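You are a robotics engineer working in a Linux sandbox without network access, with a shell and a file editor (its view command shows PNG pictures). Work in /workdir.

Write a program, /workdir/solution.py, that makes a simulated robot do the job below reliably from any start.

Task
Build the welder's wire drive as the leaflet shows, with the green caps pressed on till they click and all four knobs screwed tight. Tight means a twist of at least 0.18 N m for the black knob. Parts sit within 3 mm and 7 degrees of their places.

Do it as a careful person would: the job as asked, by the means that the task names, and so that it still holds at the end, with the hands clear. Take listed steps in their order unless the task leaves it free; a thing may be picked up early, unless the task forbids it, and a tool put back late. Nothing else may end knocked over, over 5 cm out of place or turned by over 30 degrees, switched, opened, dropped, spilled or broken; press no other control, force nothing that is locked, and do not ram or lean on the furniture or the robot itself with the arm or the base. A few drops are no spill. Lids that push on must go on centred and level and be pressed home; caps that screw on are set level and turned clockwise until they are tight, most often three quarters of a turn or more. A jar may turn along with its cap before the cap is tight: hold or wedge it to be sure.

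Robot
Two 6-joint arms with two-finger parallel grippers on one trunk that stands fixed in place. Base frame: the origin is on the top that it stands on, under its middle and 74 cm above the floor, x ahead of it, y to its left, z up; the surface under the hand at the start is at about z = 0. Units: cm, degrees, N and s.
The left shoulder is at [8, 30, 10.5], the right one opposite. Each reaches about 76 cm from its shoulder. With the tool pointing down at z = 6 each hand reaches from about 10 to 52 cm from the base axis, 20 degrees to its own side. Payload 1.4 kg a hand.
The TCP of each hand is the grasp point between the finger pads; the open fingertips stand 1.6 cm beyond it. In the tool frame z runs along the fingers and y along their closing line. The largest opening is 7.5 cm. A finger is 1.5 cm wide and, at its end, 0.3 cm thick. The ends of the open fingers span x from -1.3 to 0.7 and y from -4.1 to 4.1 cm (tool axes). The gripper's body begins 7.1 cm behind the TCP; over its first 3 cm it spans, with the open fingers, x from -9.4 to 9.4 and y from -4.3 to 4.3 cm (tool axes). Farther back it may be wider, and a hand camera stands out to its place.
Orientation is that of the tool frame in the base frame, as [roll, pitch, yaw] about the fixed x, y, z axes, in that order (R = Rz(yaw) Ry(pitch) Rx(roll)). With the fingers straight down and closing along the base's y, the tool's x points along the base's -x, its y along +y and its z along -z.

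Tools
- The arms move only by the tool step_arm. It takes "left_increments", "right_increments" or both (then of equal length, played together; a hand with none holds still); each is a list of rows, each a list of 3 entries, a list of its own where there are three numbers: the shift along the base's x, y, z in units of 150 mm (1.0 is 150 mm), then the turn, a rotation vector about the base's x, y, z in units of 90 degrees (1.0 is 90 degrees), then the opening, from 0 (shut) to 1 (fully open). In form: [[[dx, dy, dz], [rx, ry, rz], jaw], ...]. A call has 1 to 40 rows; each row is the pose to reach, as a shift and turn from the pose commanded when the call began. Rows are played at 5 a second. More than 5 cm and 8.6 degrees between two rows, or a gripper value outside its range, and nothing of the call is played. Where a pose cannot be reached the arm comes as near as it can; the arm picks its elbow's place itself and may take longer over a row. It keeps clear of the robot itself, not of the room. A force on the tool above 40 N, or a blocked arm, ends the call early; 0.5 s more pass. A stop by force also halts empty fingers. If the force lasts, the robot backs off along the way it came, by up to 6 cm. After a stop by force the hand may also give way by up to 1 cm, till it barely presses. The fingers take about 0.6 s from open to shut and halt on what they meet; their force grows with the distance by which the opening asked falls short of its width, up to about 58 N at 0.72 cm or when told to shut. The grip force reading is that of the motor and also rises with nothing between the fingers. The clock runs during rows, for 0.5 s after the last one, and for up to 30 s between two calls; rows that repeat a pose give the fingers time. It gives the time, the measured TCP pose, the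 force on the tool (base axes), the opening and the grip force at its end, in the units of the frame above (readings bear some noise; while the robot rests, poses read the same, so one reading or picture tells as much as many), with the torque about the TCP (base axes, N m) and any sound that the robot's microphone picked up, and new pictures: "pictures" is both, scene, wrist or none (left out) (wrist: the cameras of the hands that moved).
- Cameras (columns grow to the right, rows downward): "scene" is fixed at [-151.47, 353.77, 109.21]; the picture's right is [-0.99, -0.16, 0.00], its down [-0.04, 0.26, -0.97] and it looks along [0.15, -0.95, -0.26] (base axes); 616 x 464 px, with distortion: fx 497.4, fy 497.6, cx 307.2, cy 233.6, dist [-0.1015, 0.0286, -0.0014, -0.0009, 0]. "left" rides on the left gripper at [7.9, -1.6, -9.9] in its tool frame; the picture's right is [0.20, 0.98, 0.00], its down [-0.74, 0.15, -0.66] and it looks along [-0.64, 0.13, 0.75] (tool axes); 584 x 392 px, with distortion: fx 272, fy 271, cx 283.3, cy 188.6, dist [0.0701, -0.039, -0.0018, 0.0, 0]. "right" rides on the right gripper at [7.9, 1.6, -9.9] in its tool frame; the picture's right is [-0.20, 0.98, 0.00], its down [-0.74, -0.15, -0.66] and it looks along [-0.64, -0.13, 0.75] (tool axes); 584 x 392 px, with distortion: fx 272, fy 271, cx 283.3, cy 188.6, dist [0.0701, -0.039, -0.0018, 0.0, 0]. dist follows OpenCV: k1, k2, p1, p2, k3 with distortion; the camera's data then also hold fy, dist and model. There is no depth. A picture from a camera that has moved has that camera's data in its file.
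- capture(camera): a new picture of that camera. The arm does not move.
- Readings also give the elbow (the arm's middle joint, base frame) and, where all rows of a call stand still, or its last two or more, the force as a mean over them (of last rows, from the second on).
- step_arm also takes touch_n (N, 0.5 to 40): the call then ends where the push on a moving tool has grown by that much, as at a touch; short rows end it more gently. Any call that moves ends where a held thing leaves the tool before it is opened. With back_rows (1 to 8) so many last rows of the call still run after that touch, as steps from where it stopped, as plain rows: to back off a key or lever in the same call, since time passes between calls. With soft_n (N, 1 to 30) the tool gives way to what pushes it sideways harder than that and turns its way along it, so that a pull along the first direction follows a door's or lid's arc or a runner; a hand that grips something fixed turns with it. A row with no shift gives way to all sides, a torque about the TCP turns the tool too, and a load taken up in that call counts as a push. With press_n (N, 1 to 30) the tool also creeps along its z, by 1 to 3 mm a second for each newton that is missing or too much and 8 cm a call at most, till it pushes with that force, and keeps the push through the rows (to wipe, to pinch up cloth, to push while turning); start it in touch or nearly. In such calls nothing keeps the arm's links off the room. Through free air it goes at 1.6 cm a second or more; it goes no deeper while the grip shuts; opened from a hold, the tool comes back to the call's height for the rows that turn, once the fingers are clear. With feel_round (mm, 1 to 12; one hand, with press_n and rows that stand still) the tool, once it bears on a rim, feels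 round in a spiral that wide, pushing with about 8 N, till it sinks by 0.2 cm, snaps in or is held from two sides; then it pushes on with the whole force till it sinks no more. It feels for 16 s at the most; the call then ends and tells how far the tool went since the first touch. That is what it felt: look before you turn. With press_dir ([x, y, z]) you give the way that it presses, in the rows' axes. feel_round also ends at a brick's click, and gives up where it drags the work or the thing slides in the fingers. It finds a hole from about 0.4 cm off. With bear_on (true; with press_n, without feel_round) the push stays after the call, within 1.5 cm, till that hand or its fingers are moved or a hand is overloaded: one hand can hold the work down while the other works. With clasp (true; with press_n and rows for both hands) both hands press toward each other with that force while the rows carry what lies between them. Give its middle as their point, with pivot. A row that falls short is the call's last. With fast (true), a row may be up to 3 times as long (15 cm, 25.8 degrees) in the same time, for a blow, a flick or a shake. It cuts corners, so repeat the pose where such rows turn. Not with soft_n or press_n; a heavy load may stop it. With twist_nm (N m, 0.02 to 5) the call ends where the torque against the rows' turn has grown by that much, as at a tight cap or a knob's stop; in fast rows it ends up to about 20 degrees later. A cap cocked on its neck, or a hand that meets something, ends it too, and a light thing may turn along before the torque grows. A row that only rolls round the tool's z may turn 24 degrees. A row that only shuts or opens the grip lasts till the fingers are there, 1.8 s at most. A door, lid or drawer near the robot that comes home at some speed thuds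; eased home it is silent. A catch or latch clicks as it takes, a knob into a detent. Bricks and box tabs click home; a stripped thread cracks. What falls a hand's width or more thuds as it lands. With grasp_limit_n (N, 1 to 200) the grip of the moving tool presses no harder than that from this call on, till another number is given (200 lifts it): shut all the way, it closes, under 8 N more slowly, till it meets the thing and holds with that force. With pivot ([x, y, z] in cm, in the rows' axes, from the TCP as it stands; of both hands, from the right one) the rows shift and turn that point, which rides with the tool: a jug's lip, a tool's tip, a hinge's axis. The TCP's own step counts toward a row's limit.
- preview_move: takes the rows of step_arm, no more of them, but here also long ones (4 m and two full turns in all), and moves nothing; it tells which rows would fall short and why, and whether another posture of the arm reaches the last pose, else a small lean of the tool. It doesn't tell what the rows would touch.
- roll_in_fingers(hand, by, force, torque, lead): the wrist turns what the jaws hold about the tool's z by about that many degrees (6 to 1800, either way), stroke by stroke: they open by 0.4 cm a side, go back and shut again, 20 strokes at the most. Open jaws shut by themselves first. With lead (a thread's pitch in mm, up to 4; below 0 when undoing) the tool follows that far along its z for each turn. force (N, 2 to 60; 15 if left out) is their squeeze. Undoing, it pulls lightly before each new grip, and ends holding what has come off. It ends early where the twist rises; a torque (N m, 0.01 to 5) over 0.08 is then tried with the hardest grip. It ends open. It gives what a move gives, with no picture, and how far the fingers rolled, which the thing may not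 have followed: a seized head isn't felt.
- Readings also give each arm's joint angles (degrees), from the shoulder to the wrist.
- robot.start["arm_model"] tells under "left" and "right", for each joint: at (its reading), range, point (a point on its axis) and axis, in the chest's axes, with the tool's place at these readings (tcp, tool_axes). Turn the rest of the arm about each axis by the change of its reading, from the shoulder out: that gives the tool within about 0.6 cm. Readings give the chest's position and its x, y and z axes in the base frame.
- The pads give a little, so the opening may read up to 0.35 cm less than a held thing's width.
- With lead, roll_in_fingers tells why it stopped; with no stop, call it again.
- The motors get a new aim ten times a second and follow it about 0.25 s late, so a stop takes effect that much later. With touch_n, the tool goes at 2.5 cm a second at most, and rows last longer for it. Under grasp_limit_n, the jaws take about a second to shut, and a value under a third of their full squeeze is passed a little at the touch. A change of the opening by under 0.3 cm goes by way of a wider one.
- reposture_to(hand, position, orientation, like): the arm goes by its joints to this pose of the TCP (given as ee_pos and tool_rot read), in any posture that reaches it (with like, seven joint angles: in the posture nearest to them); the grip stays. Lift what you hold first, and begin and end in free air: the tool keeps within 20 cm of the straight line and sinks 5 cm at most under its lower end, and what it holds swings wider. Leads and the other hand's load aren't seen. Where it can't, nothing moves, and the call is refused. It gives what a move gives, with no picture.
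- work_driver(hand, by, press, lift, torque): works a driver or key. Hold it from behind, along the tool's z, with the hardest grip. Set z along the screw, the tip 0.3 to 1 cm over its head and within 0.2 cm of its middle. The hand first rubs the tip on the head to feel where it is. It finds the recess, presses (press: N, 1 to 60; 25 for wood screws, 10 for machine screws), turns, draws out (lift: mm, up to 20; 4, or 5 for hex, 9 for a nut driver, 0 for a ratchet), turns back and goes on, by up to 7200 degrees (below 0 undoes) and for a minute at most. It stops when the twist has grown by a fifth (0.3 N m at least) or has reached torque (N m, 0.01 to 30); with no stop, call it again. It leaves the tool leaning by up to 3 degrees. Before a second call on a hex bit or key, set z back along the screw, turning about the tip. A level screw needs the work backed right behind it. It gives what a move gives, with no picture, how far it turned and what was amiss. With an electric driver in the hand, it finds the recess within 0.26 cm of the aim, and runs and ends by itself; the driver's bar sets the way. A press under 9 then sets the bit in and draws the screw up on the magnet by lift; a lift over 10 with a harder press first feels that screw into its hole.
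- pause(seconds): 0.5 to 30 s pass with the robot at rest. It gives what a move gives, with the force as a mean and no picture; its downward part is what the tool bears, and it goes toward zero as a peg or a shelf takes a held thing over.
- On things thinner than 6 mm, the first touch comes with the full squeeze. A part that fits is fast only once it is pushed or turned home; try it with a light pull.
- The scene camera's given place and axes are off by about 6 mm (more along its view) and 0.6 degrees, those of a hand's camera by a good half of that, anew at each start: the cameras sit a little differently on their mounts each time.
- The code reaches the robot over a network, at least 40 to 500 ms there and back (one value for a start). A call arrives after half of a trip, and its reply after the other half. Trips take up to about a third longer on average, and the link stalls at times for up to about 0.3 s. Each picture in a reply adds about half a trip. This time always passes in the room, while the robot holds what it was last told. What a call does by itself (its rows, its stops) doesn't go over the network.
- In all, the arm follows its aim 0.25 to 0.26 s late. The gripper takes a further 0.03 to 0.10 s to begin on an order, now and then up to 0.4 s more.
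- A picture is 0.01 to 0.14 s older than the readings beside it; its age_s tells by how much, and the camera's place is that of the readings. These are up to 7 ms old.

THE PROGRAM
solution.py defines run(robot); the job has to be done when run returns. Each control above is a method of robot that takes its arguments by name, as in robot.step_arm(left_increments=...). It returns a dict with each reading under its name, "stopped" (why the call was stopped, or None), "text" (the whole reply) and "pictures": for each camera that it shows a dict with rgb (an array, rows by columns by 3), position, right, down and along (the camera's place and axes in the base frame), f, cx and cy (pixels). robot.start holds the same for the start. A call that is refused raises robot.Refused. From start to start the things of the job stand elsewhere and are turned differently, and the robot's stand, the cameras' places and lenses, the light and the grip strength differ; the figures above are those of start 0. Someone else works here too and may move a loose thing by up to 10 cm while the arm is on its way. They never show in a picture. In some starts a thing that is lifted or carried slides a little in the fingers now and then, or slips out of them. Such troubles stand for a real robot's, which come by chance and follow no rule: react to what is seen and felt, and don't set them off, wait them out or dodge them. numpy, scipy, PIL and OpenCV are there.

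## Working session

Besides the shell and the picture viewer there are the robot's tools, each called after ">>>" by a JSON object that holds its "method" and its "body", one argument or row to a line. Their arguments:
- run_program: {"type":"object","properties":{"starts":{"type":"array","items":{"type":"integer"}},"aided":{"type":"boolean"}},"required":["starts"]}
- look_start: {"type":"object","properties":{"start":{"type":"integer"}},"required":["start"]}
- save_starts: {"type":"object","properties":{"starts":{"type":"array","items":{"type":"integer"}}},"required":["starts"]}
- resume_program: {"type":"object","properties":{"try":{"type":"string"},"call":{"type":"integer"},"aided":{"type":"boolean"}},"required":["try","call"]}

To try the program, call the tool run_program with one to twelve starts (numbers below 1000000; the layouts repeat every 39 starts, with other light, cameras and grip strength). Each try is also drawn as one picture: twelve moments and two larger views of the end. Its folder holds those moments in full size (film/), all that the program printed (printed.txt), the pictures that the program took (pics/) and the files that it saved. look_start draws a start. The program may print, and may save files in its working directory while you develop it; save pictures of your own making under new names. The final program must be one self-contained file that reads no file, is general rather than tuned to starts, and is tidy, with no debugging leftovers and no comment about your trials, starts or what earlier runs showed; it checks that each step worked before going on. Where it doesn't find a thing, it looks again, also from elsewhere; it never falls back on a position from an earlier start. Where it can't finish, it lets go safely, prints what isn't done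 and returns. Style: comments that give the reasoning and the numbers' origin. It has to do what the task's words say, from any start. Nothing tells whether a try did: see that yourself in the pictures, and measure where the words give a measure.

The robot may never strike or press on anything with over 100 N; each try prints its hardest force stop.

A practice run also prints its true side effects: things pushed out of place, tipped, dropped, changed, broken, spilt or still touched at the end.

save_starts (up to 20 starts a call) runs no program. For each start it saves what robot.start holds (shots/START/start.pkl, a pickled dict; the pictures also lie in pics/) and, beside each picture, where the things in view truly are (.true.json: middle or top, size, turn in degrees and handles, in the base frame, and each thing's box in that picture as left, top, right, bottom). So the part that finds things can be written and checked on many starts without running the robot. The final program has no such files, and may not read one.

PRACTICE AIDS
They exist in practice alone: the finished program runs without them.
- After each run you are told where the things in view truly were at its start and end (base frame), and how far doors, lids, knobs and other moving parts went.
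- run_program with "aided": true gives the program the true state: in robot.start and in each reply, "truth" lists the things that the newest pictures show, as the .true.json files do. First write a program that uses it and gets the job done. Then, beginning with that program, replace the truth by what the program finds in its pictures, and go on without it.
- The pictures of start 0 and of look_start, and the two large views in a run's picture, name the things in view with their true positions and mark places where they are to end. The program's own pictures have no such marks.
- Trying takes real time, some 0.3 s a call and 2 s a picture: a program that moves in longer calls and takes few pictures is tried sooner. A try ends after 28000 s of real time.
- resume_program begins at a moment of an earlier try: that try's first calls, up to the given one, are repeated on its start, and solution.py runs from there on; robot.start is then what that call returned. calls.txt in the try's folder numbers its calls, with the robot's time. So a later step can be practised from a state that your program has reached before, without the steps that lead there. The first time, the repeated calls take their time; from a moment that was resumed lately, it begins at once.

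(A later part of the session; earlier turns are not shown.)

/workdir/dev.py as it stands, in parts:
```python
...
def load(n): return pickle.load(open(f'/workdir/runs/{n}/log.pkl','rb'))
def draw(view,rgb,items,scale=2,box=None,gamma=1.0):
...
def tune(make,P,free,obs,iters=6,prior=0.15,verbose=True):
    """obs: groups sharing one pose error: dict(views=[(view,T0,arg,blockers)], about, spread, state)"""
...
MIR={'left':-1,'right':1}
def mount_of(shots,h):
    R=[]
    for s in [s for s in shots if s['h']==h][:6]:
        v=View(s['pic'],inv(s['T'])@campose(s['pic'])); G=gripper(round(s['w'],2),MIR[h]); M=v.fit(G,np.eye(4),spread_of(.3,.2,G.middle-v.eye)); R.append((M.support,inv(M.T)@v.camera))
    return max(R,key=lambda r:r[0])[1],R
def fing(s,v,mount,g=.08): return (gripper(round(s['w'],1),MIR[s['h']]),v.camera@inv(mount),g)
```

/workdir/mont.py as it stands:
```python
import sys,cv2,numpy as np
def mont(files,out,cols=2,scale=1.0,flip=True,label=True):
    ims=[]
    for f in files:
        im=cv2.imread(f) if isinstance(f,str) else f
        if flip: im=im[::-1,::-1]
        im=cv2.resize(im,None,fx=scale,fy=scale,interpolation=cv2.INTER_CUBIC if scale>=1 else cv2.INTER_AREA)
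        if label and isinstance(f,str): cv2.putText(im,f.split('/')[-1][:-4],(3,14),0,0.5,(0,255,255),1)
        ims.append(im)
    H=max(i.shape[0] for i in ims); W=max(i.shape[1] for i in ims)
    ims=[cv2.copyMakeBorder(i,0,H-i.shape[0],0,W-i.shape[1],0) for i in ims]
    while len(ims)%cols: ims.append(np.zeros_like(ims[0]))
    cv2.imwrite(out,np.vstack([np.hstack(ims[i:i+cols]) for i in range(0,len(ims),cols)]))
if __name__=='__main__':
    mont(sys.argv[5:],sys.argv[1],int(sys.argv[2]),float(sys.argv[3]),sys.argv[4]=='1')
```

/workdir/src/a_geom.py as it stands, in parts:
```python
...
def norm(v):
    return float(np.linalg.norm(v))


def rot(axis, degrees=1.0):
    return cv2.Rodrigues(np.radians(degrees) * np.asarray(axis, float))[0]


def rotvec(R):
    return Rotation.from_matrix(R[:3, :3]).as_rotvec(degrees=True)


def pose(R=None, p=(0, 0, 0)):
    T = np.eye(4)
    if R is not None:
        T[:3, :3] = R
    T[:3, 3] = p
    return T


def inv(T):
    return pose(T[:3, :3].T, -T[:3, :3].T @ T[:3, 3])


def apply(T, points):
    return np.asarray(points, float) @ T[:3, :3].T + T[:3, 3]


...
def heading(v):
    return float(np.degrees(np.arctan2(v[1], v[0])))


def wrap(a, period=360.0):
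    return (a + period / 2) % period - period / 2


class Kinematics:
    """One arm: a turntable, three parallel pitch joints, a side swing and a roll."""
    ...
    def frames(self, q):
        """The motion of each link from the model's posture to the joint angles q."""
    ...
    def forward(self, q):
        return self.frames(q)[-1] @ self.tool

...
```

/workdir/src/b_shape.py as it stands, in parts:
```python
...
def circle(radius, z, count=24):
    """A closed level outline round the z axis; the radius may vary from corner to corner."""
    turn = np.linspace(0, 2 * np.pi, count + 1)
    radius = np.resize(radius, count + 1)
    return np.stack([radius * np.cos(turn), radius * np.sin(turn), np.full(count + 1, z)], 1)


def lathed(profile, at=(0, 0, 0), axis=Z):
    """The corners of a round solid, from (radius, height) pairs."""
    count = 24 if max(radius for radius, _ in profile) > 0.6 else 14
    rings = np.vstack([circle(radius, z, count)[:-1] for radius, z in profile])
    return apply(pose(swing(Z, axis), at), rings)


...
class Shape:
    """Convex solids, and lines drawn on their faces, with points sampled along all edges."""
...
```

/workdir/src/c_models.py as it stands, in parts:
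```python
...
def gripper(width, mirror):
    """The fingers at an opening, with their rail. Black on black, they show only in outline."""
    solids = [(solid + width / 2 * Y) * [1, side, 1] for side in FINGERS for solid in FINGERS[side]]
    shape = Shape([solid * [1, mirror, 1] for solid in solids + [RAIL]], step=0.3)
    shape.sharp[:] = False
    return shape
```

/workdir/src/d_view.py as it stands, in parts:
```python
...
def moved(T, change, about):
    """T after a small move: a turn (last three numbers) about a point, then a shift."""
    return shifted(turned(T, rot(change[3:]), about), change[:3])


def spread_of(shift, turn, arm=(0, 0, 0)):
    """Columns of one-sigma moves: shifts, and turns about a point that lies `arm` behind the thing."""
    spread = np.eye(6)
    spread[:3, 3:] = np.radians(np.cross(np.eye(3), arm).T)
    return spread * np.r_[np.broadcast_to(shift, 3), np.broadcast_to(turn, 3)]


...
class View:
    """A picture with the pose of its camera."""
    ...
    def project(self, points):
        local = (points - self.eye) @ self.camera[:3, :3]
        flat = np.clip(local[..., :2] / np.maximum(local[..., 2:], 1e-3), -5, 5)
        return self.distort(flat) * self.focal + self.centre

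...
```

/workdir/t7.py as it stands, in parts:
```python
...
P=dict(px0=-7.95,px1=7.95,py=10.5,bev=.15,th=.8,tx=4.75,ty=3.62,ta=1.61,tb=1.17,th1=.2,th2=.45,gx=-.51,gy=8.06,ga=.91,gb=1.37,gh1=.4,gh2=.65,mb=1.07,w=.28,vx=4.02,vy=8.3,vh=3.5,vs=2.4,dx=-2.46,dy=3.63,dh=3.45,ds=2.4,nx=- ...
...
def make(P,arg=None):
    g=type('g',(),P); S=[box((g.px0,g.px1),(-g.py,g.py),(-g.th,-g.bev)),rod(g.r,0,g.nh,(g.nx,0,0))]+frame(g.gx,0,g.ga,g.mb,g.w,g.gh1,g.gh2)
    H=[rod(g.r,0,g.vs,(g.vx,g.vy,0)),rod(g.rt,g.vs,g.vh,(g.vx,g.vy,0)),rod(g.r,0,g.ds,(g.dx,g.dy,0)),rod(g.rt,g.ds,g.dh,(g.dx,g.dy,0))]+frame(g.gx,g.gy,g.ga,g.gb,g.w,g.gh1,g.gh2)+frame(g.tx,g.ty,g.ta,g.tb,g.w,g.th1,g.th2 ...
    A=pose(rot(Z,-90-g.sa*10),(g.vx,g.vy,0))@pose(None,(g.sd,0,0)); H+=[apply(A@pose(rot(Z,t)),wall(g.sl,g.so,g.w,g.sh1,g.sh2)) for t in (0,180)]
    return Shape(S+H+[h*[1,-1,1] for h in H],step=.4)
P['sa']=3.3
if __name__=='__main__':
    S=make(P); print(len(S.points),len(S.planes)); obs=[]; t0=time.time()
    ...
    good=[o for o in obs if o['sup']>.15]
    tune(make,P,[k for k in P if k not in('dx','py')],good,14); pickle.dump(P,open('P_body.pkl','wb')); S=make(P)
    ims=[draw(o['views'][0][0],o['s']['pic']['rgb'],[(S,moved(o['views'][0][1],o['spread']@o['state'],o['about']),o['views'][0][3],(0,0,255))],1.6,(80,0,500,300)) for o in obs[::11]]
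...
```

View /workdir/pics/m.png

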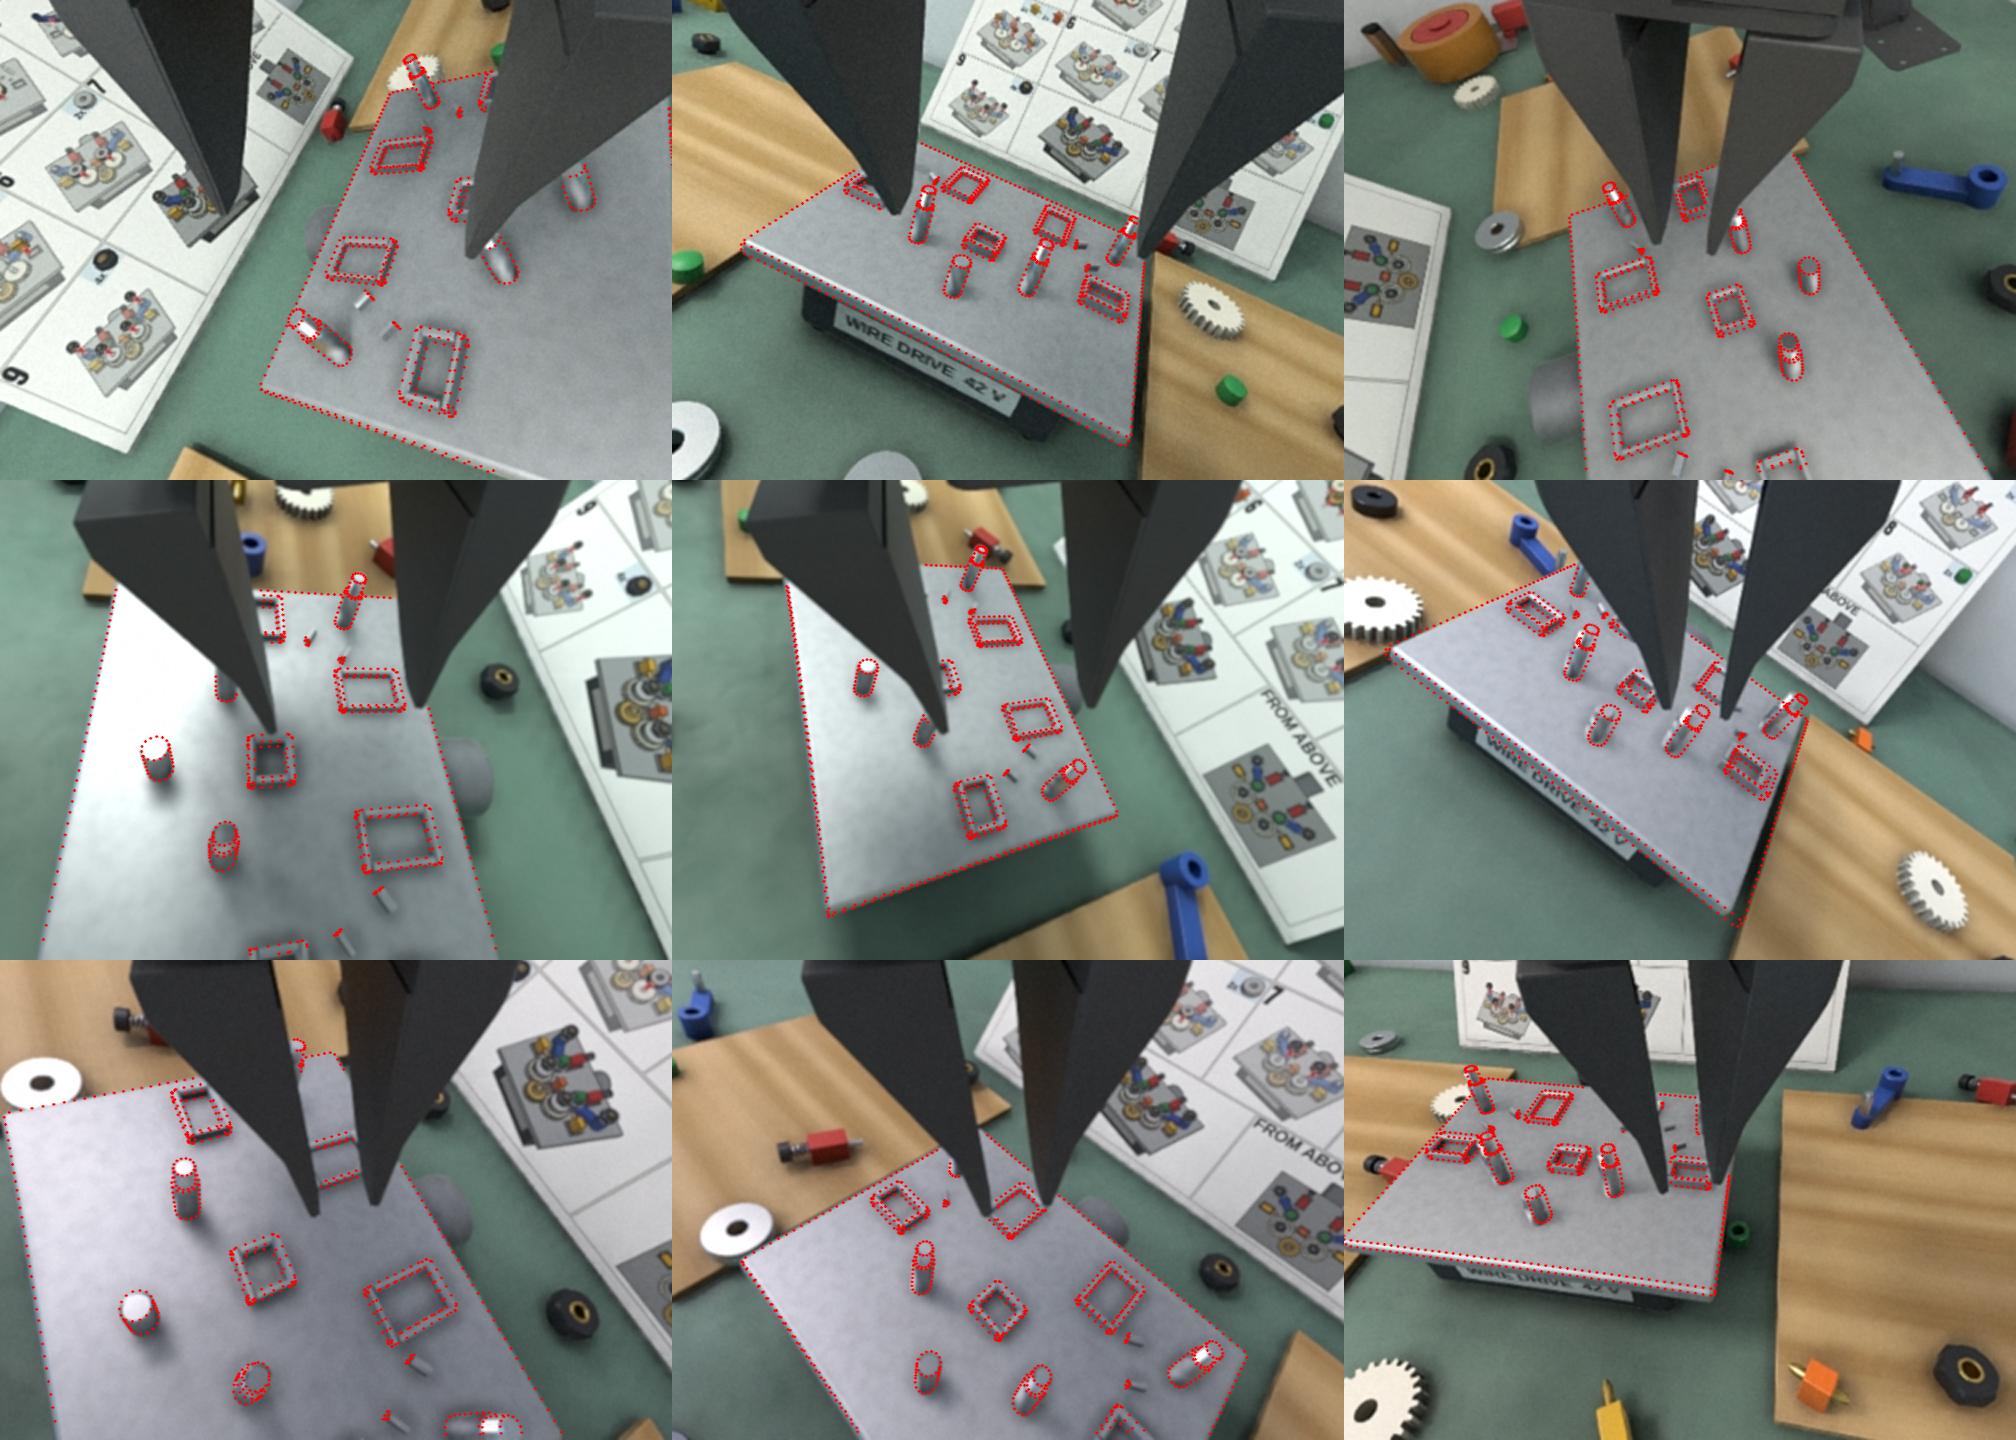

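```bash
cd /workdir; python - <<'E'
s=open('t7.py').read()
s=s.replace("P['sa']=3.3\n","P=pickle.load(open('P_body.pkl','rb'))\nif P['sl']<.1: P={k:v*(.995 if k!='sa' else 1) for k,v in P.items()}; P.update(sd=2.2,sl=.4,so=.87,sh1=.25,sh2=.45,dy=3.6,gy=8.0,dx=-2.44)\n").replace("not in('dx','py')","not in('dx','dy','gy')")
open('t7.py','w').write(s)
E
python t7.py
cat > t8.py <<'E'
from dev import *
import t7
S=t7.make(t7.P); D=[]
for st in (0,8,18,7,23,5):
    log,shots,start=load(f'008_start{st}'); by=[t['centre'][1] for s in shots for t in s['truth'] if t['name']=='wire drive body'][0]; B=pose(None,(31.75,by,6.25))
    chest=pose(np.array(start['chest axes']).T,start['chest position'])
    for h in MIR:
        mt,R=mount_of(shots,h); L=[]
        for s in shots:
            if s['h']==h and s['tag'] in('body','rep'):
                v=View(s['pic'],s['T']@mt); bl=[fing(s,v,mt)]; ab=apply(B,S.middle); M=v.fit(S,B,spread_of(.6,2.5,ab-s['T'][:3,3]),bl)
                M=v.fit(S,M.T,spread_of(.3,2),bl)
                if M.support>.3: L.append(dict(q=s['q'],T=s['T'],true=B@inv(M.T)@s['T'],info=M.information,tag=s['tag'],about=ab))
        if L: D.append(dict(st=st,h=h,model=start['arm_model'][h],chest=chest,L=L,B=B))
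pickle.dump(D,open('kin.pkl','wb'))
E
python t8.py
cat > t9.py <<'E'
from dev import *
from scipy.optimize import least_squares
D=pickle.load(open('kin.pkl','rb'))
def grav(k,q):
    F=k.frames(q); com=[apply(F[1],(k.points[1]+k.points[2])/2),apply(F[2],(k.points[2]+k.points[3])/2),apply(F[3],k.points[4]),apply(F[5]@k.tool,[-4,0,-10])]; m=[1.4,1.0,.85,.7]; link=[1,2,3,5]
    return np.array([sum(np.cross(c-apply(F[j],k.points[j]),[0,0,-mm*.0981])@(F[j][:3,:3]@k.axes[j]) for c,mm,l in zip(com,m,link) if l>=j) for j in range(6)])
for d in D:
    k=Kinematics(d['model'],d['chest']); L=d['L']
    for l in L: l['g']=grav(k,l['q']); l['fix']=inv(k.forward(l['q']))@l['T']
    def err(x):
        out=[]
        for l in L:
            T=moved(k.forward(l['q']+x[:6]+x[6:12]*l['g']+x[24:30]*(l['q']-k.at)/50)@l['fix']@pose(rot(x[15:18]),x[12:15]),x[18:24],l['about'])
            E=l['true']@inv(T); out.append(np.r_[apply(E,l['about'])-l['about'],rotvec(E)])
        return np.array(out)
    print('==',d['st'],d['h'],len(L),'raw',err(np.zeros(30)).mean(0),err(np.zeros(30)).std(0))
    for name,sp in (('off',[2]*6+[0]*24),('+sag',[2]*6+[0,.2,.2,1,1,0]+[0]*18),('+tool',[2]*6+[0,.2,.2,1,1,0]+[.3]*3+[1]*3+[0]*12),('+base',[2]*6+[0,.2,.2,1,1,0]+[.3]*3+[1]*3+[.3]*3+[.5]*3+[0]*6),('+gain',[2]*6+[0,.2,.2,1,1,0]+[.3]*3+[1]*3+[.3]*3+[.5]*3+[.5]*6)):
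        sp=np.array(sp,float); f=sp>0
        def full(u): x=np.zeros(30); x[f]=u*sp[f]; return x
        r=least_squares(lambda u:np.r_[(err(full(u))/([.1]*3+[.3]*3)).ravel(),u],np.zeros(f.sum()),max_nfev=4); x=full(r.x)
        print(name,np.sqrt((err(x)**2).mean(0)),x[f] if name in('+sag','+base') else '')
    if d['st']==18:
        E=err(x)
        for l,e in zip(L,E):
            if l['tag']=='rep': print('  ',e,l['q'],np.sqrt(np.diag(np.linalg.inv(l['info']))))
E
python t9.py
```

```text
1906 294
15.476562261581421
support 0.452 px0=-7.959(0.00) px1=7.940(0.00) py=10.447(0.00) bev=0.102(0.00) th=0.815(0.00) tx=4.678(0.00) ty=3.595(0.00) ta=1.674(0.00) tb=1.160(0.00) th1=0.278(0.00) th2=0.470(0.00) gx=-0.540(0.00) ga=0.952(0.00) gb=1.347(0.00) gh1=0.581(0.00) gh2=0.716(0.00) mb=1.050(0.00) w=0.265(0.00) vx=3.957(0.00) vy=8.207(0.00) vh=3.641(0.01) vs=2.552(0.01) dh=3.644(0.01) ds=2.551(0.01) nx=-4.964(0.00) nh=2.212(0.01) r=0.482(0.00) rt=0.365(0.00) sd=2.194(0.00) sa=3.257(0.01) sl=0.407(0.00) so=0.907(0.00) sh1=0.383(0.01) sh2=0.518(0.01)
== 0 left 32 raw [ 0.51  0.67  0.2   3.03 -1.9   0.93] [0.17 0.21 0.19 0.45 0.5  0.39]
off [0.14 0.13 0.11 0.25 0.18 0.15] 
+sag [0.1  0.12 0.06 0.18 0.25 0.14] [ 1.28  0.59 -1.27  0.06  3.78  1.87 -0.05  0.14  0.69  1.38]
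+tool [0.06 0.08 0.06 0.16 0.21 0.14] 
+base [0.04 0.07 0.04 0.14 0.16 0.13] [ 0.81 -0.92  0.42  0.18  3.32  1.15  0.05  0.06  0.4   0.04 -0.15 -0.02 -0.16 -0.07 -0.25 -0.25  0.39 -0.32 -0.    0.24 -0.42  0.07]
+gain [0.04 0.07 0.04 0.14 0.15 0.12] 
== 0 right 16 raw [-0.06  0.02  0.41  0.7   0.54 -1.75] [0.1  0.24 0.17 0.3  0.08 0.12]
off [0.11 0.05 0.07 0.2  0.12 0.12] 
+sag [0.09 0.04 0.06 0.15 0.12 0.11] [ 0.26 -0.66 -1.24  1.43  0.14  2.21  0.01  0.24 -1.24  1.05]
+tool [0.06 0.03 0.05 0.09 0.08 0.1 ] 
+base [0.06 0.03 0.04 0.07 0.09 0.11] [-0.01 -0.41  0.46 -0.56  0.    1.55  0.02  0.09 -0.41  0.81 -0.1  -0.01 -0.34 -0.29 -0.16  0.44 -0.11 -0.11  0.15 -0.15 -0.25 -0.1 ]
+gain [0.06 0.02 0.04 0.06 0.08 0.1 ] 
== 8 left 16 raw [-0.01  1.16 -0.33  1.85  1.49  2.88] [0.16 0.25 0.2  0.43 0.44 0.22]
off [0.12 0.14 0.11 0.38 0.2  0.21] 
+sag [0.12 0.11 0.08 0.38 0.16 0.21] [-0.8   1.07 -1.43  1.71  0.44  2.07 -0.02  0.08  1.    0.83]
+tool [0.06 0.09 0.08 0.33 0.15 0.22] 
+base [0.05 0.05 0.05 0.23 0.17 0.2 ] [-0.75 -0.47  0.3   1.64  0.01  2.15  0.03  0.05  0.43  0.66 -0.1  -0.07 -0.09  0.02 -0.26 -0.46  0.45 -0.16 -0.05  0.49 -0.35 -0.41]
+gain [0.05 0.04 0.05 0.23 0.17 0.18] 
== 8 right 15 raw [-0.47  0.83  0.74  1.95 -1.18  1.74] [0.24 0.16 0.2  0.27 0.36 0.24]
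off [0.19 0.09 0.18 0.2  0.3  0.2 ] 
+sag [0.13 0.07 0.1  0.29 0.3  0.2 ] [ 0.59 -2.81  0.62 -2.24 -1.25 -0.97  0.18  0.08  1.03  2.68]
+tool [0.06 0.04 0.09 0.2  0.22 0.16] 
+base [0.05 0.05 0.08 0.15 0.2  0.14] [ 0.36 -1.72 -0.14 -1.39 -1.11 -1.13  0.15  0.11  0.02  0.21 -0.17 -0.07 -0.19 -0.35 -0.31 -0.22 -0.28 -0.08  0.01  0.04 -0.42 -0.28]
+gain [0.05 0.05 0.07 0.16 0.17 0.12] 
== 18 right 32 raw [-0.27  0.63 -0.04  1.72  2.73  1.53] [0.24 0.42 0.38 0.94 0.47 0.16]
off [0.18 0.32 0.3  0.33 0.2  0.13] 
+sag [0.13 0.3  0.12 0.34 0.44 0.14] [ 0.09  3.72 -4.97  2.87 -1.31 -1.4  -0.23  0.45  0.08 -2.84]
+tool [0.11 0.17 0.11 0.29 0.37 0.14] 
+base [0.05 0.07 0.04 0.17 0.16 0.13] [-0.04  0.4   0.11  3.24 -1.13 -1.37  0.02 -0.02  0.52 -0.22 -0.16 -0.01 -0.26 -0.15 -0.07 -0.34  1.39 -0.12 -0.01 -0.01 -0.81 -0.19]
+gain [0.05 0.07 0.04 0.17 0.16 0.13] 
   [ 0.12 -0.09  0.05  0.07 -0.25 -0.1 ] [-11.9   4.   98.5  77.4  89.7   0.2] [0.   0.   0.01 0.06 0.08 0.03]
   [-0.02  0.06 -0.01  0.08  0.13  0.06] [-12.2   2.4 100.5  77.4  89.7   0. ] [0.   0.   0.01 0.06 0.08 0.04]
   [-0.01  0.09  0.01  0.15  0.23  0.21] [-12.4   0.2 102.6  77.5  89.7  -0.3] [0.01 0.01 0.01 0.07 0.09 0.04]
   [ 0.   -0.03  0.02  0.01  0.01 -0.07] [-12.1   2.1 100.4  77.5  89.7  -0.2] [0.   0.   0.01 0.06 0.08 0.04]
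   [ 0.03 -0.09 -0.01  0.15 -0.03  0.05] [-10.5   2.  100.5  77.6  89.6   1.6] [0.   0.01 0.01 0.06 0.08 0.04]
   [0.01 0.1  0.   0.02 0.06 0.14] [-12.4   2.1 100.5  77.5  89.7  -0.3] [0.   0.   0.01 0.06 0.08 0.04]
   [ 0.07  0.07 -0.02 -0.02 -0.12  0.09] [-14.3   2.7 100.   77.6  89.7  -2.1] [0.   0.   0.01 0.06 0.08 0.04]
   [-0.01 -0.06  0.02  0.08  0.05 -0.1 ] [-12.5   2.6 100.4  77.5  89.7  -0.4] [0.   0.   0.01 0.06 0.08 0.04]
   [ 0.06 -0.02 -0.03  0.03 -0.14  0.02] [-12.6   2.5  98.4  79.4  89.7  -0.4] [0.   0.01 0.01 0.07 0.09 0.04]
   [-0.07 -0.03  0.01  0.07  0.16 -0.07] [-12.4   2.5 100.5  77.5  89.7  -0.3] [0.   0.01 0.01 0.06 0.08 0.04]
   [-0.06 -0.06 -0.    0.16  0.27 -0.03] [-12.4   2.4 102.8  75.4  89.7  -0.3] [0.   0.   0.01 0.06 0.08 0.04]
   [ 0.08 -0.08 -0.02  0.02 -0.17 -0.08] [-12.3   2.5 100.6  77.3  89.7  -0.2] [0.   0.   0.01 0.06 0.08 0.04]
   [-0.08 -0.01 -0.    0.17  0.14 -0.18] [-12.3   2.5 100.2  77.7  89.6  -0.3] [0.   0.   0.01 0.06 0.08 0.04]
   [ 0.07  0.01  0.   -0.21 -0.05  0.12] [-12.1   1.8 100.5  77.3  90.    0.3] [0.   0.   0.01 0.06 0.08 0.04]
   [-0.01  0.11  0.    0.    0.13  0.29] [-11.8   2.  100.5  77.3  90.1   0.1] [0.   0.   0.01 0.06 0.08 0.04]
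   [ 0.08 -0.06 -0.01  0.03 -0.17 -0.21] [-12.3   2.1 100.8  77.5  90.1   0.2] [0.   0.   0.01 0.06 0.08 0.04]
== 7 left 15 raw [-0.54 -1.36  0.85 -4.13  0.15  4.34] [0.39 0.19 0.32 0.58 0.59 0.26]
off [0.21 0.21 0.22 0.45 0.42 0.34] 
+sag [0.17 0.17 0.12 0.51 0.38 0.33] [ 0.95 -3.97  1.69 -4.01 -1.41  5.7   0.17  0.19  0.48  3.31]
+tool [0.11 0.13 0.12 0.45 0.36 0.27] 
+base [0.06 0.05 0.03 0.16 0.2  0.17] [-0.23 -1.54 -0.13 -2.99 -2.59  3.41  0.1   0.07  0.28  1.31 -0.11 -0.08 -0.11  0.06 -0.31 -0.79 -0.72  0.34 -0.21  0.52 -0.8   0.81]
+gain [0.06 0.05 0.03 0.16 0.19 0.16] 
== 7 right 16 raw [-0.08  0.71  0.67  0.36 -2.16  1.69] [0.09 0.1  0.05 0.06 0.35 0.11]
off [0.06 0.07 0.04 0.17 0.3  0.22] 
+sag [0.06 0.05 0.03 0.17 0.25 0.23] [ 1.67 -0.98  0.64 -0.52  1.3  -0.45 -0.01 -0.06 -0.64  0.91]
+tool [0.04 0.03 0.03 0.13 0.23 0.17] 
+base [0.02 0.03 0.02 0.08 0.11 0.11] [ 0.8  -0.49  0.34 -1.58  0.44 -1.02 -0.06  0.02 -0.37  0.61  0.01 -0.03 -0.22 -0.2   0.24 -0.22 -0.27 -0.08 -0.03 -0.57 -0.49 -0.17]
+gain [0.01 0.03 0.02 0.06 0.12 0.06] 
== 23 right 32 raw [-0.31  0.93 -0.18  0.86  2.73  0.97] [0.23 0.26 0.39 0.45 0.32 0.28]
off [0.15 0.2  0.25 0.38 0.37 0.22] 
+sag [0.11 0.19 0.09 0.51 0.24 0.21] [ 1.79  2.53 -3.71  2.56  0.71  0.68 -0.15  0.39  0.24  0.66]
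+tool [0.07 0.16 0.09 0.45 0.19 0.2 ] 
+base [0.06 0.07 0.04 0.22 0.15 0.13] [ 1.1  -0.5   0.47  2.62  1.21 -0.55  0.03  0.01  0.6   0.63 -0.13  0.01 -0.17 -0.18 -0.38 -0.15  1.14 -0.05 -0.16  0.31 -0.26 -0.71]
+gain [0.06 0.07 0.05 0.22 0.15 0.14] 
== 5 right 32 raw [ 0.05  0.25  0.18  0.88 -0.09  1.15] [0.11 0.16 0.1  0.43 0.32 0.13]
off [0.11 0.15 0.09 0.27 0.15 0.15] 
+sag [0.07 0.15 0.06 0.28 0.18 0.15] [-0.34  0.23 -1.5   0.35 -1.04 -1.42 -0.02  0.17  0.45 -0.07]
+tool [0.04 0.08 0.06 0.19 0.15 0.14] 
+base [0.03 0.06 0.05 0.16 0.1  0.13] [-0.19 -0.3   0.56  0.3  -0.8  -1.09  0.04 -0.01  0.25 -0.1  -0.11 -0.02 -0.29 -0.08 -0.21 -0.25  0.38 -0.04  0.06  0.13 -0.52 -0.05]
+gain [0.03 0.06 0.05 0.16 0.1  0.13] 
```

```bash
cd /workdir; cat > t10.py <<'E'
from dev import *
import dev
def teeth(n,rt,rr,z,a=.15,b=.3):
    t=(np.arange(n)[:,None]+[-b,-a,a,b]).ravel()*2*np.pi/n; r=np.resize([rr,rt,rt,rr],4*n); p=np.c_[r*np.cos(t),r*np.sin(t),np.full(4*n,z)]; return np.vstack([p,p[:1]])
def mk(name):
  def make(P,arg=None):
    g=type('g',(),P)
    if name=='gear': return Shape([rod(g.rr-.02,0,g.h)],[(teeth(NT['gear'],g.rt,g.rr,g.h,g.a,g.b),Z),(teeth(NT['gear'],g.rt,g.rr,0,g.a,g.b),Z),(circle(g.hole,g.h),Z)],.12)
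    if name=='pinion': return Shape([rod(g.rr-.02,0,g.h),rod(g.hub,g.h,g.H)],[(teeth(NT['pinion'],g.rt,g.rr,g.h,g.a,g.b),Z),(teeth(NT['pinion'],g.rt,g.rr,0,g.a,g.b),Z),(circle(g.hole,g.H),Z)],.12)
    if name=='steel': return Shape([rod(g.r,0,g.g),rod(g.r,g.h-g.g,g.h),rod(1.5,.1,1.1)],[(circle(g.hole,g.h),Z)],.12)
    if name=='roller': return Shape([rod(g.r,0,g.h)],[(circle(g.hole,g.h),Z)],.12)
    if name=='cap': return Shape([lathed([(g.r,0),(g.r2,g.h1),(g.r3,g.h)])],[],.12)
    if name=='knob': return Shape([rod(g.boss,0,g.z0),np.vstack([circle(g.r0,g.z0),circle([g.ra,g.rb,g.rc,g.rb],g.z1),circle([g.ra,g.rb,g.rc,g.rb],g.z2),circle(g.r3,g.h)])],[(circle(g.hole,g.h),Z),(circle(g.ring,g.h),Z)],.12)
    if name=='arm': return Shape([rod(g.r,0,g.H),np.vstack([box([.5],(-g.w,g.w),(0,g.h)),rod(g.w,0,g.h,(g.L,0,0))]),lathed([(g.pin,g.h),(g.pin,g.top-.12),(g.pin2,g.top)],(g.L2,0,0))],[(circle(g.hole,g.H),Z)],.12)
    if name=='tensioner': return Shape([box((-g.a,g.a),(-g.b,g.b),(0,g.h)),rod(g.pr,-g.pl,-g.a,(0,0,g.pz),X),rod(g.sr,g.a,g.k0,(0,0,g.kz),X),rod(g.kr,g.k0,g.k1,(0,0,g.kz),X)],[],.12)
    if name=='yellow': return Shape([box((-g.a,g.a),(-g.b,g.b),(0,g.h)),rod(g.pr,-g.pl,-g.a,(0,0,g.z),X),lathed([(g.r,g.a),(g.r,g.n0),(g.r2,g.n1)],(0,0,g.z),X)],[],.12)
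    if name=='orange': return Shape([box((-g.a,g.a),(-g.b,g.b),(0,g.h))]+[lathed([(g.r,g.a),(g.r,g.n0),(g.r2,g.n1)],(0,0,g.z),s*X) for s in (1,-1)],[],.12)
  return make
NT=dict(gear=24,pinion=20)
PP=dict(gear=dict(rt=2.35,rr=2.05,h=1.2,hole=.55,a=.15,b=.3),pinion=dict(rt=1.95,rr=1.65,h=1.2,H=2.4,hub=1.,hole=.55,a=.15,b=.3),steel=dict(r=1.85,g=.48,h=1.2,hole=.55),roller=dict(r=1.5,h=1.2,hole=.45),cap=dict(r=.8,r2=.8,h1=1.25,r3=.6,h=1.4),
 knob=dict(h=1.8,boss=.85,z0=.5,r0=1.1,z1=.7,z2=1.55,ra=1.38,rb=1.32,rc=1.27,r3=1.05,hole=.4,ring=.55),arm=dict(r=1.1,H=2.5,w=.8,h=1.2,L=5.5,L2=5.5,pin=.4,pin2=.3,top=3.35,hole=.55),
 tensioner=dict(b=.8,a=1.35,h=2.05,pr=.25,pl=2.5,pz=.7,sr=.45,k0=2.4,k1=3.1,kz=1.3,kr=.7),yellow=dict(h=2.7,b=.6,a=1.,pr=.32,pl=1.5,z=1.85,r=.28,n0=2.1,n1=2.5,r2=.12),orange=dict(h=2.7,b=.6,a=.7,z=1.85,r=.28,n0=1.1,n1=1.5,r2=.12))
NAME={'white drive gear':'gear','brass pinion':'pinion','grooved steel roller':'steel','black pressure roller':'roller','green axle cap':'cap','black knob':'knob','blue pressure arm':'arm','red tensioner':'tensioner','yellow wire guide':'yellow','orange middle guide':'orange'}
if __name__=='__main__':
  ims=[]; data=[load(n) for n in ('007_start12','007_start2')]; mts=[{h:mount_of(d[1],h)[0] for h in MIR} for d in data]
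  for name in sys.argv[1:] or PP:
    P=PP[name]; make=mk(name); S=make(P); obs=[]
    def add(s,v,Ts,sp,bl):
        M=max((v.fit(S,T,sp,bl) for T in Ts),key=lambda M:M.support); obs.append(dict(views=[(v,M.T,0,bl)],about=apply(M.T,S.middle),spread=spread_of(.3,1.5),state=np.zeros(6),s=s)); return M.T
    for (log,shots,start),mt in zip(data,mts):
        for i,s in enumerate(shots):
            if s['tag'].endswith(' at') and NAME[s['tag'][:-3]]==name:
                t=min((t for t in s['truth'] if NAME.get(t['name'])==name),key=lambda t:norm(t['centre']-s['T'][:3,3]),default=None)
                if t is None: continue
                offs=dict(gear=range(0,15,3),pinion=range(0,18,3),knob=range(0,60,15)).get(name,(0,90,180,270))
                Ts=[pose(rot(Z,t['yaw']+o),t['centre'])@pose(None,-S.middle) for o in offs]
                v=View(s['pic'],s['T']@mt['right']); T=add(s,v,Ts,spread_of(.5,2),[fing(s,v,mt['right'])]); G=inv(s['T'])@T
                print(name,t['size'],t['foot_top_z'],round(wrap(heading(T[:3,0])-t['yaw'])))
                s=shots[i-1]; v=View(s['pic'],s['T']@mt['right']); add(s,v,[T],spread_of(.2,1),[fing(s,v,mt['right'])])
                if name in('knob','tensioner','yellow','orange','arm','cap'):
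                  for s in shots[i+2:i+6]:
                    if 'other' not in s: continue
                    v=View(s['pic'],s['T']@mt['left']); Gr=gripper(round(s['other'][1],1),1); Tg=v.fit(Shape(Gr.solids[:2]+Gr.solids[3:5]+[apply(G,x) for x in S.solids]),s['other'][0],spread_of(.7,2),[fing(s,v,mt['left'])]).T
                    add(s,v,[Tg@G],spread_of(.2,2),[fing(s,v,mt['left']),(Gr,Tg,0.0)])
    for o in obs: o['sup']=o['views'][0][0].fit(S,o['views'][0][1],spread_of(.02,.1),o['views'][0][3]).support
    print([round(o['sup'],2) for o in obs])
    dev.o_blur=2; tune(make,P,list(P)[1:],[o for o in obs if o['s']['h']=='right' or o['sup']>.2],10,.06); S=make(P)
    for o in obs[:8]:
        v,T,_,bl=o['views'][0]; c=v.project(o['about']); R=int(max(S.radius*1.1,1.8)*272/((o['about']-v.eye)@v.camera[:3,2]))
        ims.append(cv2.resize(draw(v,o['s']['pic']['rgb'],[(S,moved(T,o['spread']@o['state'],o['about']),bl,(255,0,255))],120/R,(*(c-R),*(c+R)),.7),(240,240)))
  mont(ims,'pics/m.png',8,1,False); pickle.dump(PP,open('P_parts.pkl','wb'))
E
time python t10.py
```

```text
gear [4.7, 4.7, 1.2] [0.9, 2.1] 1
gear [4.7, 4.7, 1.2] [0.0, 1.2] 3
[0.46, 0.49, 0.52, 0.54]
support 0.512 rr=2.066(0.00) h=1.097(0.01) hole=0.500(0.01) a=0.149(0.01) b=0.293(0.01)
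pinion [3.9, 3.9, 2.4] [0.0, 2.4] 1
pinion [3.9, 3.9, 2.4] [0.9, 3.3] 3
[0.4, 0.45, 0.42, 0.44]
support 0.461 rr=1.666(0.01) h=1.117(0.01) H=2.179(0.02) hub=0.996(0.00) hole=0.508(0.01) a=0.140(0.01) b=0.291(0.01)
steel [3.7, 3.7, 1.2] [0.9, 2.1] -90
steel [3.7, 3.7, 1.2] [0.0, 1.2] 180
[0.61, 0.64, 0.7, 0.71]
support 0.631 g=0.448(0.01) h=1.140(0.02) hole=0.558(0.01)
roller [3.0, 3.0, 1.2] [0.9, 2.1] 0
roller [3.0, 3.0, 1.2] [0.9, 2.1] 180
[0.7, 0.72, 0.77, 0.77]
support 0.712 h=1.158(0.02) hole=0.456(0.01)
cap [1.6, 1.6, 1.4] [0.9, 2.3] -180
cap [1.6, 1.6, 1.4] [0.9, 2.3] -90
[0.49, 0.5, 0.26, 0.36, 0.36, 0.19, 0.48, 0.52, 0.41, 0.34, 0.02, 0.25]
support 0.443 r2=0.813(0.01) h1=1.255(0.06) r3=0.806(0.01) h=1.339(0.02)
knob [2.7, 2.7, 1.8] [0.0, 1.8] 30
knob [2.7, 2.7, 1.8] [0.0, 1.8] 45
[0.46, 0.47, 0.44, 0.39, 0.28, 0.26, 0.37, 0.41, 0.29, 0.4, 0.39, 0.23]
support 0.351 boss=0.893(0.01) z0=0.485(0.01) r0=1.150(0.02) z1=0.677(0.01) z2=1.539(0.01) ra=1.375(0.01) rb=1.307(0.01) rc=1.270(0.06) r3=1.142(0.01) hole=0.383(0.01) ring=0.539(0.01)
arm [7.4, 2.2, 3.3] [0.9, 4.2] 0
arm [7.4, 2.2, 3.3] [0.9, 4.2] 3
[0.65, 0.67, 0.39, 0.25, 0.31, 0.41, 0.68, 0.69, 0.31, 0.31, 0.17, 0.1]
support 0.431 H=2.492(0.01) w=0.796(0.00) h=1.196(0.01) L=5.480(0.03) L2=5.491(0.02) pin=0.401(0.00) pin2=0.306(0.01) top=3.393(0.02) hole=0.564(0.00)
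tensioner [1.6, 5.6, 2.0] [0.0, 2.1] 91
tensioner [1.6, 5.6, 2.0] [0.0, 2.1] 93
[0.56, 0.56, 0.37, 0.42, 0.25, 0.4, 0.53, 0.53, 0.14, 0.04, 0.0, 0.0]
support 0.45 a=1.313(0.01) h=2.042(0.02) pr=0.203(0.01) pl=2.534(0.03) pz=0.718(0.02) sr=0.492(0.01) k0=2.416(0.01) k1=3.184(0.02) kz=1.311(0.01) kr=0.722(0.01)
yellow [4.0, 1.2, 2.7] [0.9, 3.6] 1
yellow [4.0, 1.2, 2.7] [0.9, 3.6] 2
[0.53, 0.5, 0.2, 0.23, 0.25, 0.42, 0.54, 0.57, 0.17, 0.17, 0.22, 0.13]
support 0.36 b=0.590(0.00) a=0.998(0.01) pr=0.312(0.01) pl=1.592(0.02) z=1.862(0.01) r=0.289(0.01) n0=2.084(0.04) n1=2.466(0.02) r2=0.116(0.02)
orange [3.0, 1.2, 2.7] [0.9, 3.6] 180
orange [3.0, 1.2, 2.7] [0.0, 2.7] -178
[0.61, 0.62, 0.16, 0.14, 0.17, 0.0, 0.62, 0.64, 0.19, 0.15, 0.08, 0.17]
support 0.595 b=0.603(0.01) a=0.699(0.01) z=1.873(0.02) r=0.286(0.01) n0=1.103(0.04) n1=1.510(0.03) r2=0.073(0.02)
real	0m15.390s
user	0m14.963s
sys	0m0.408s
```

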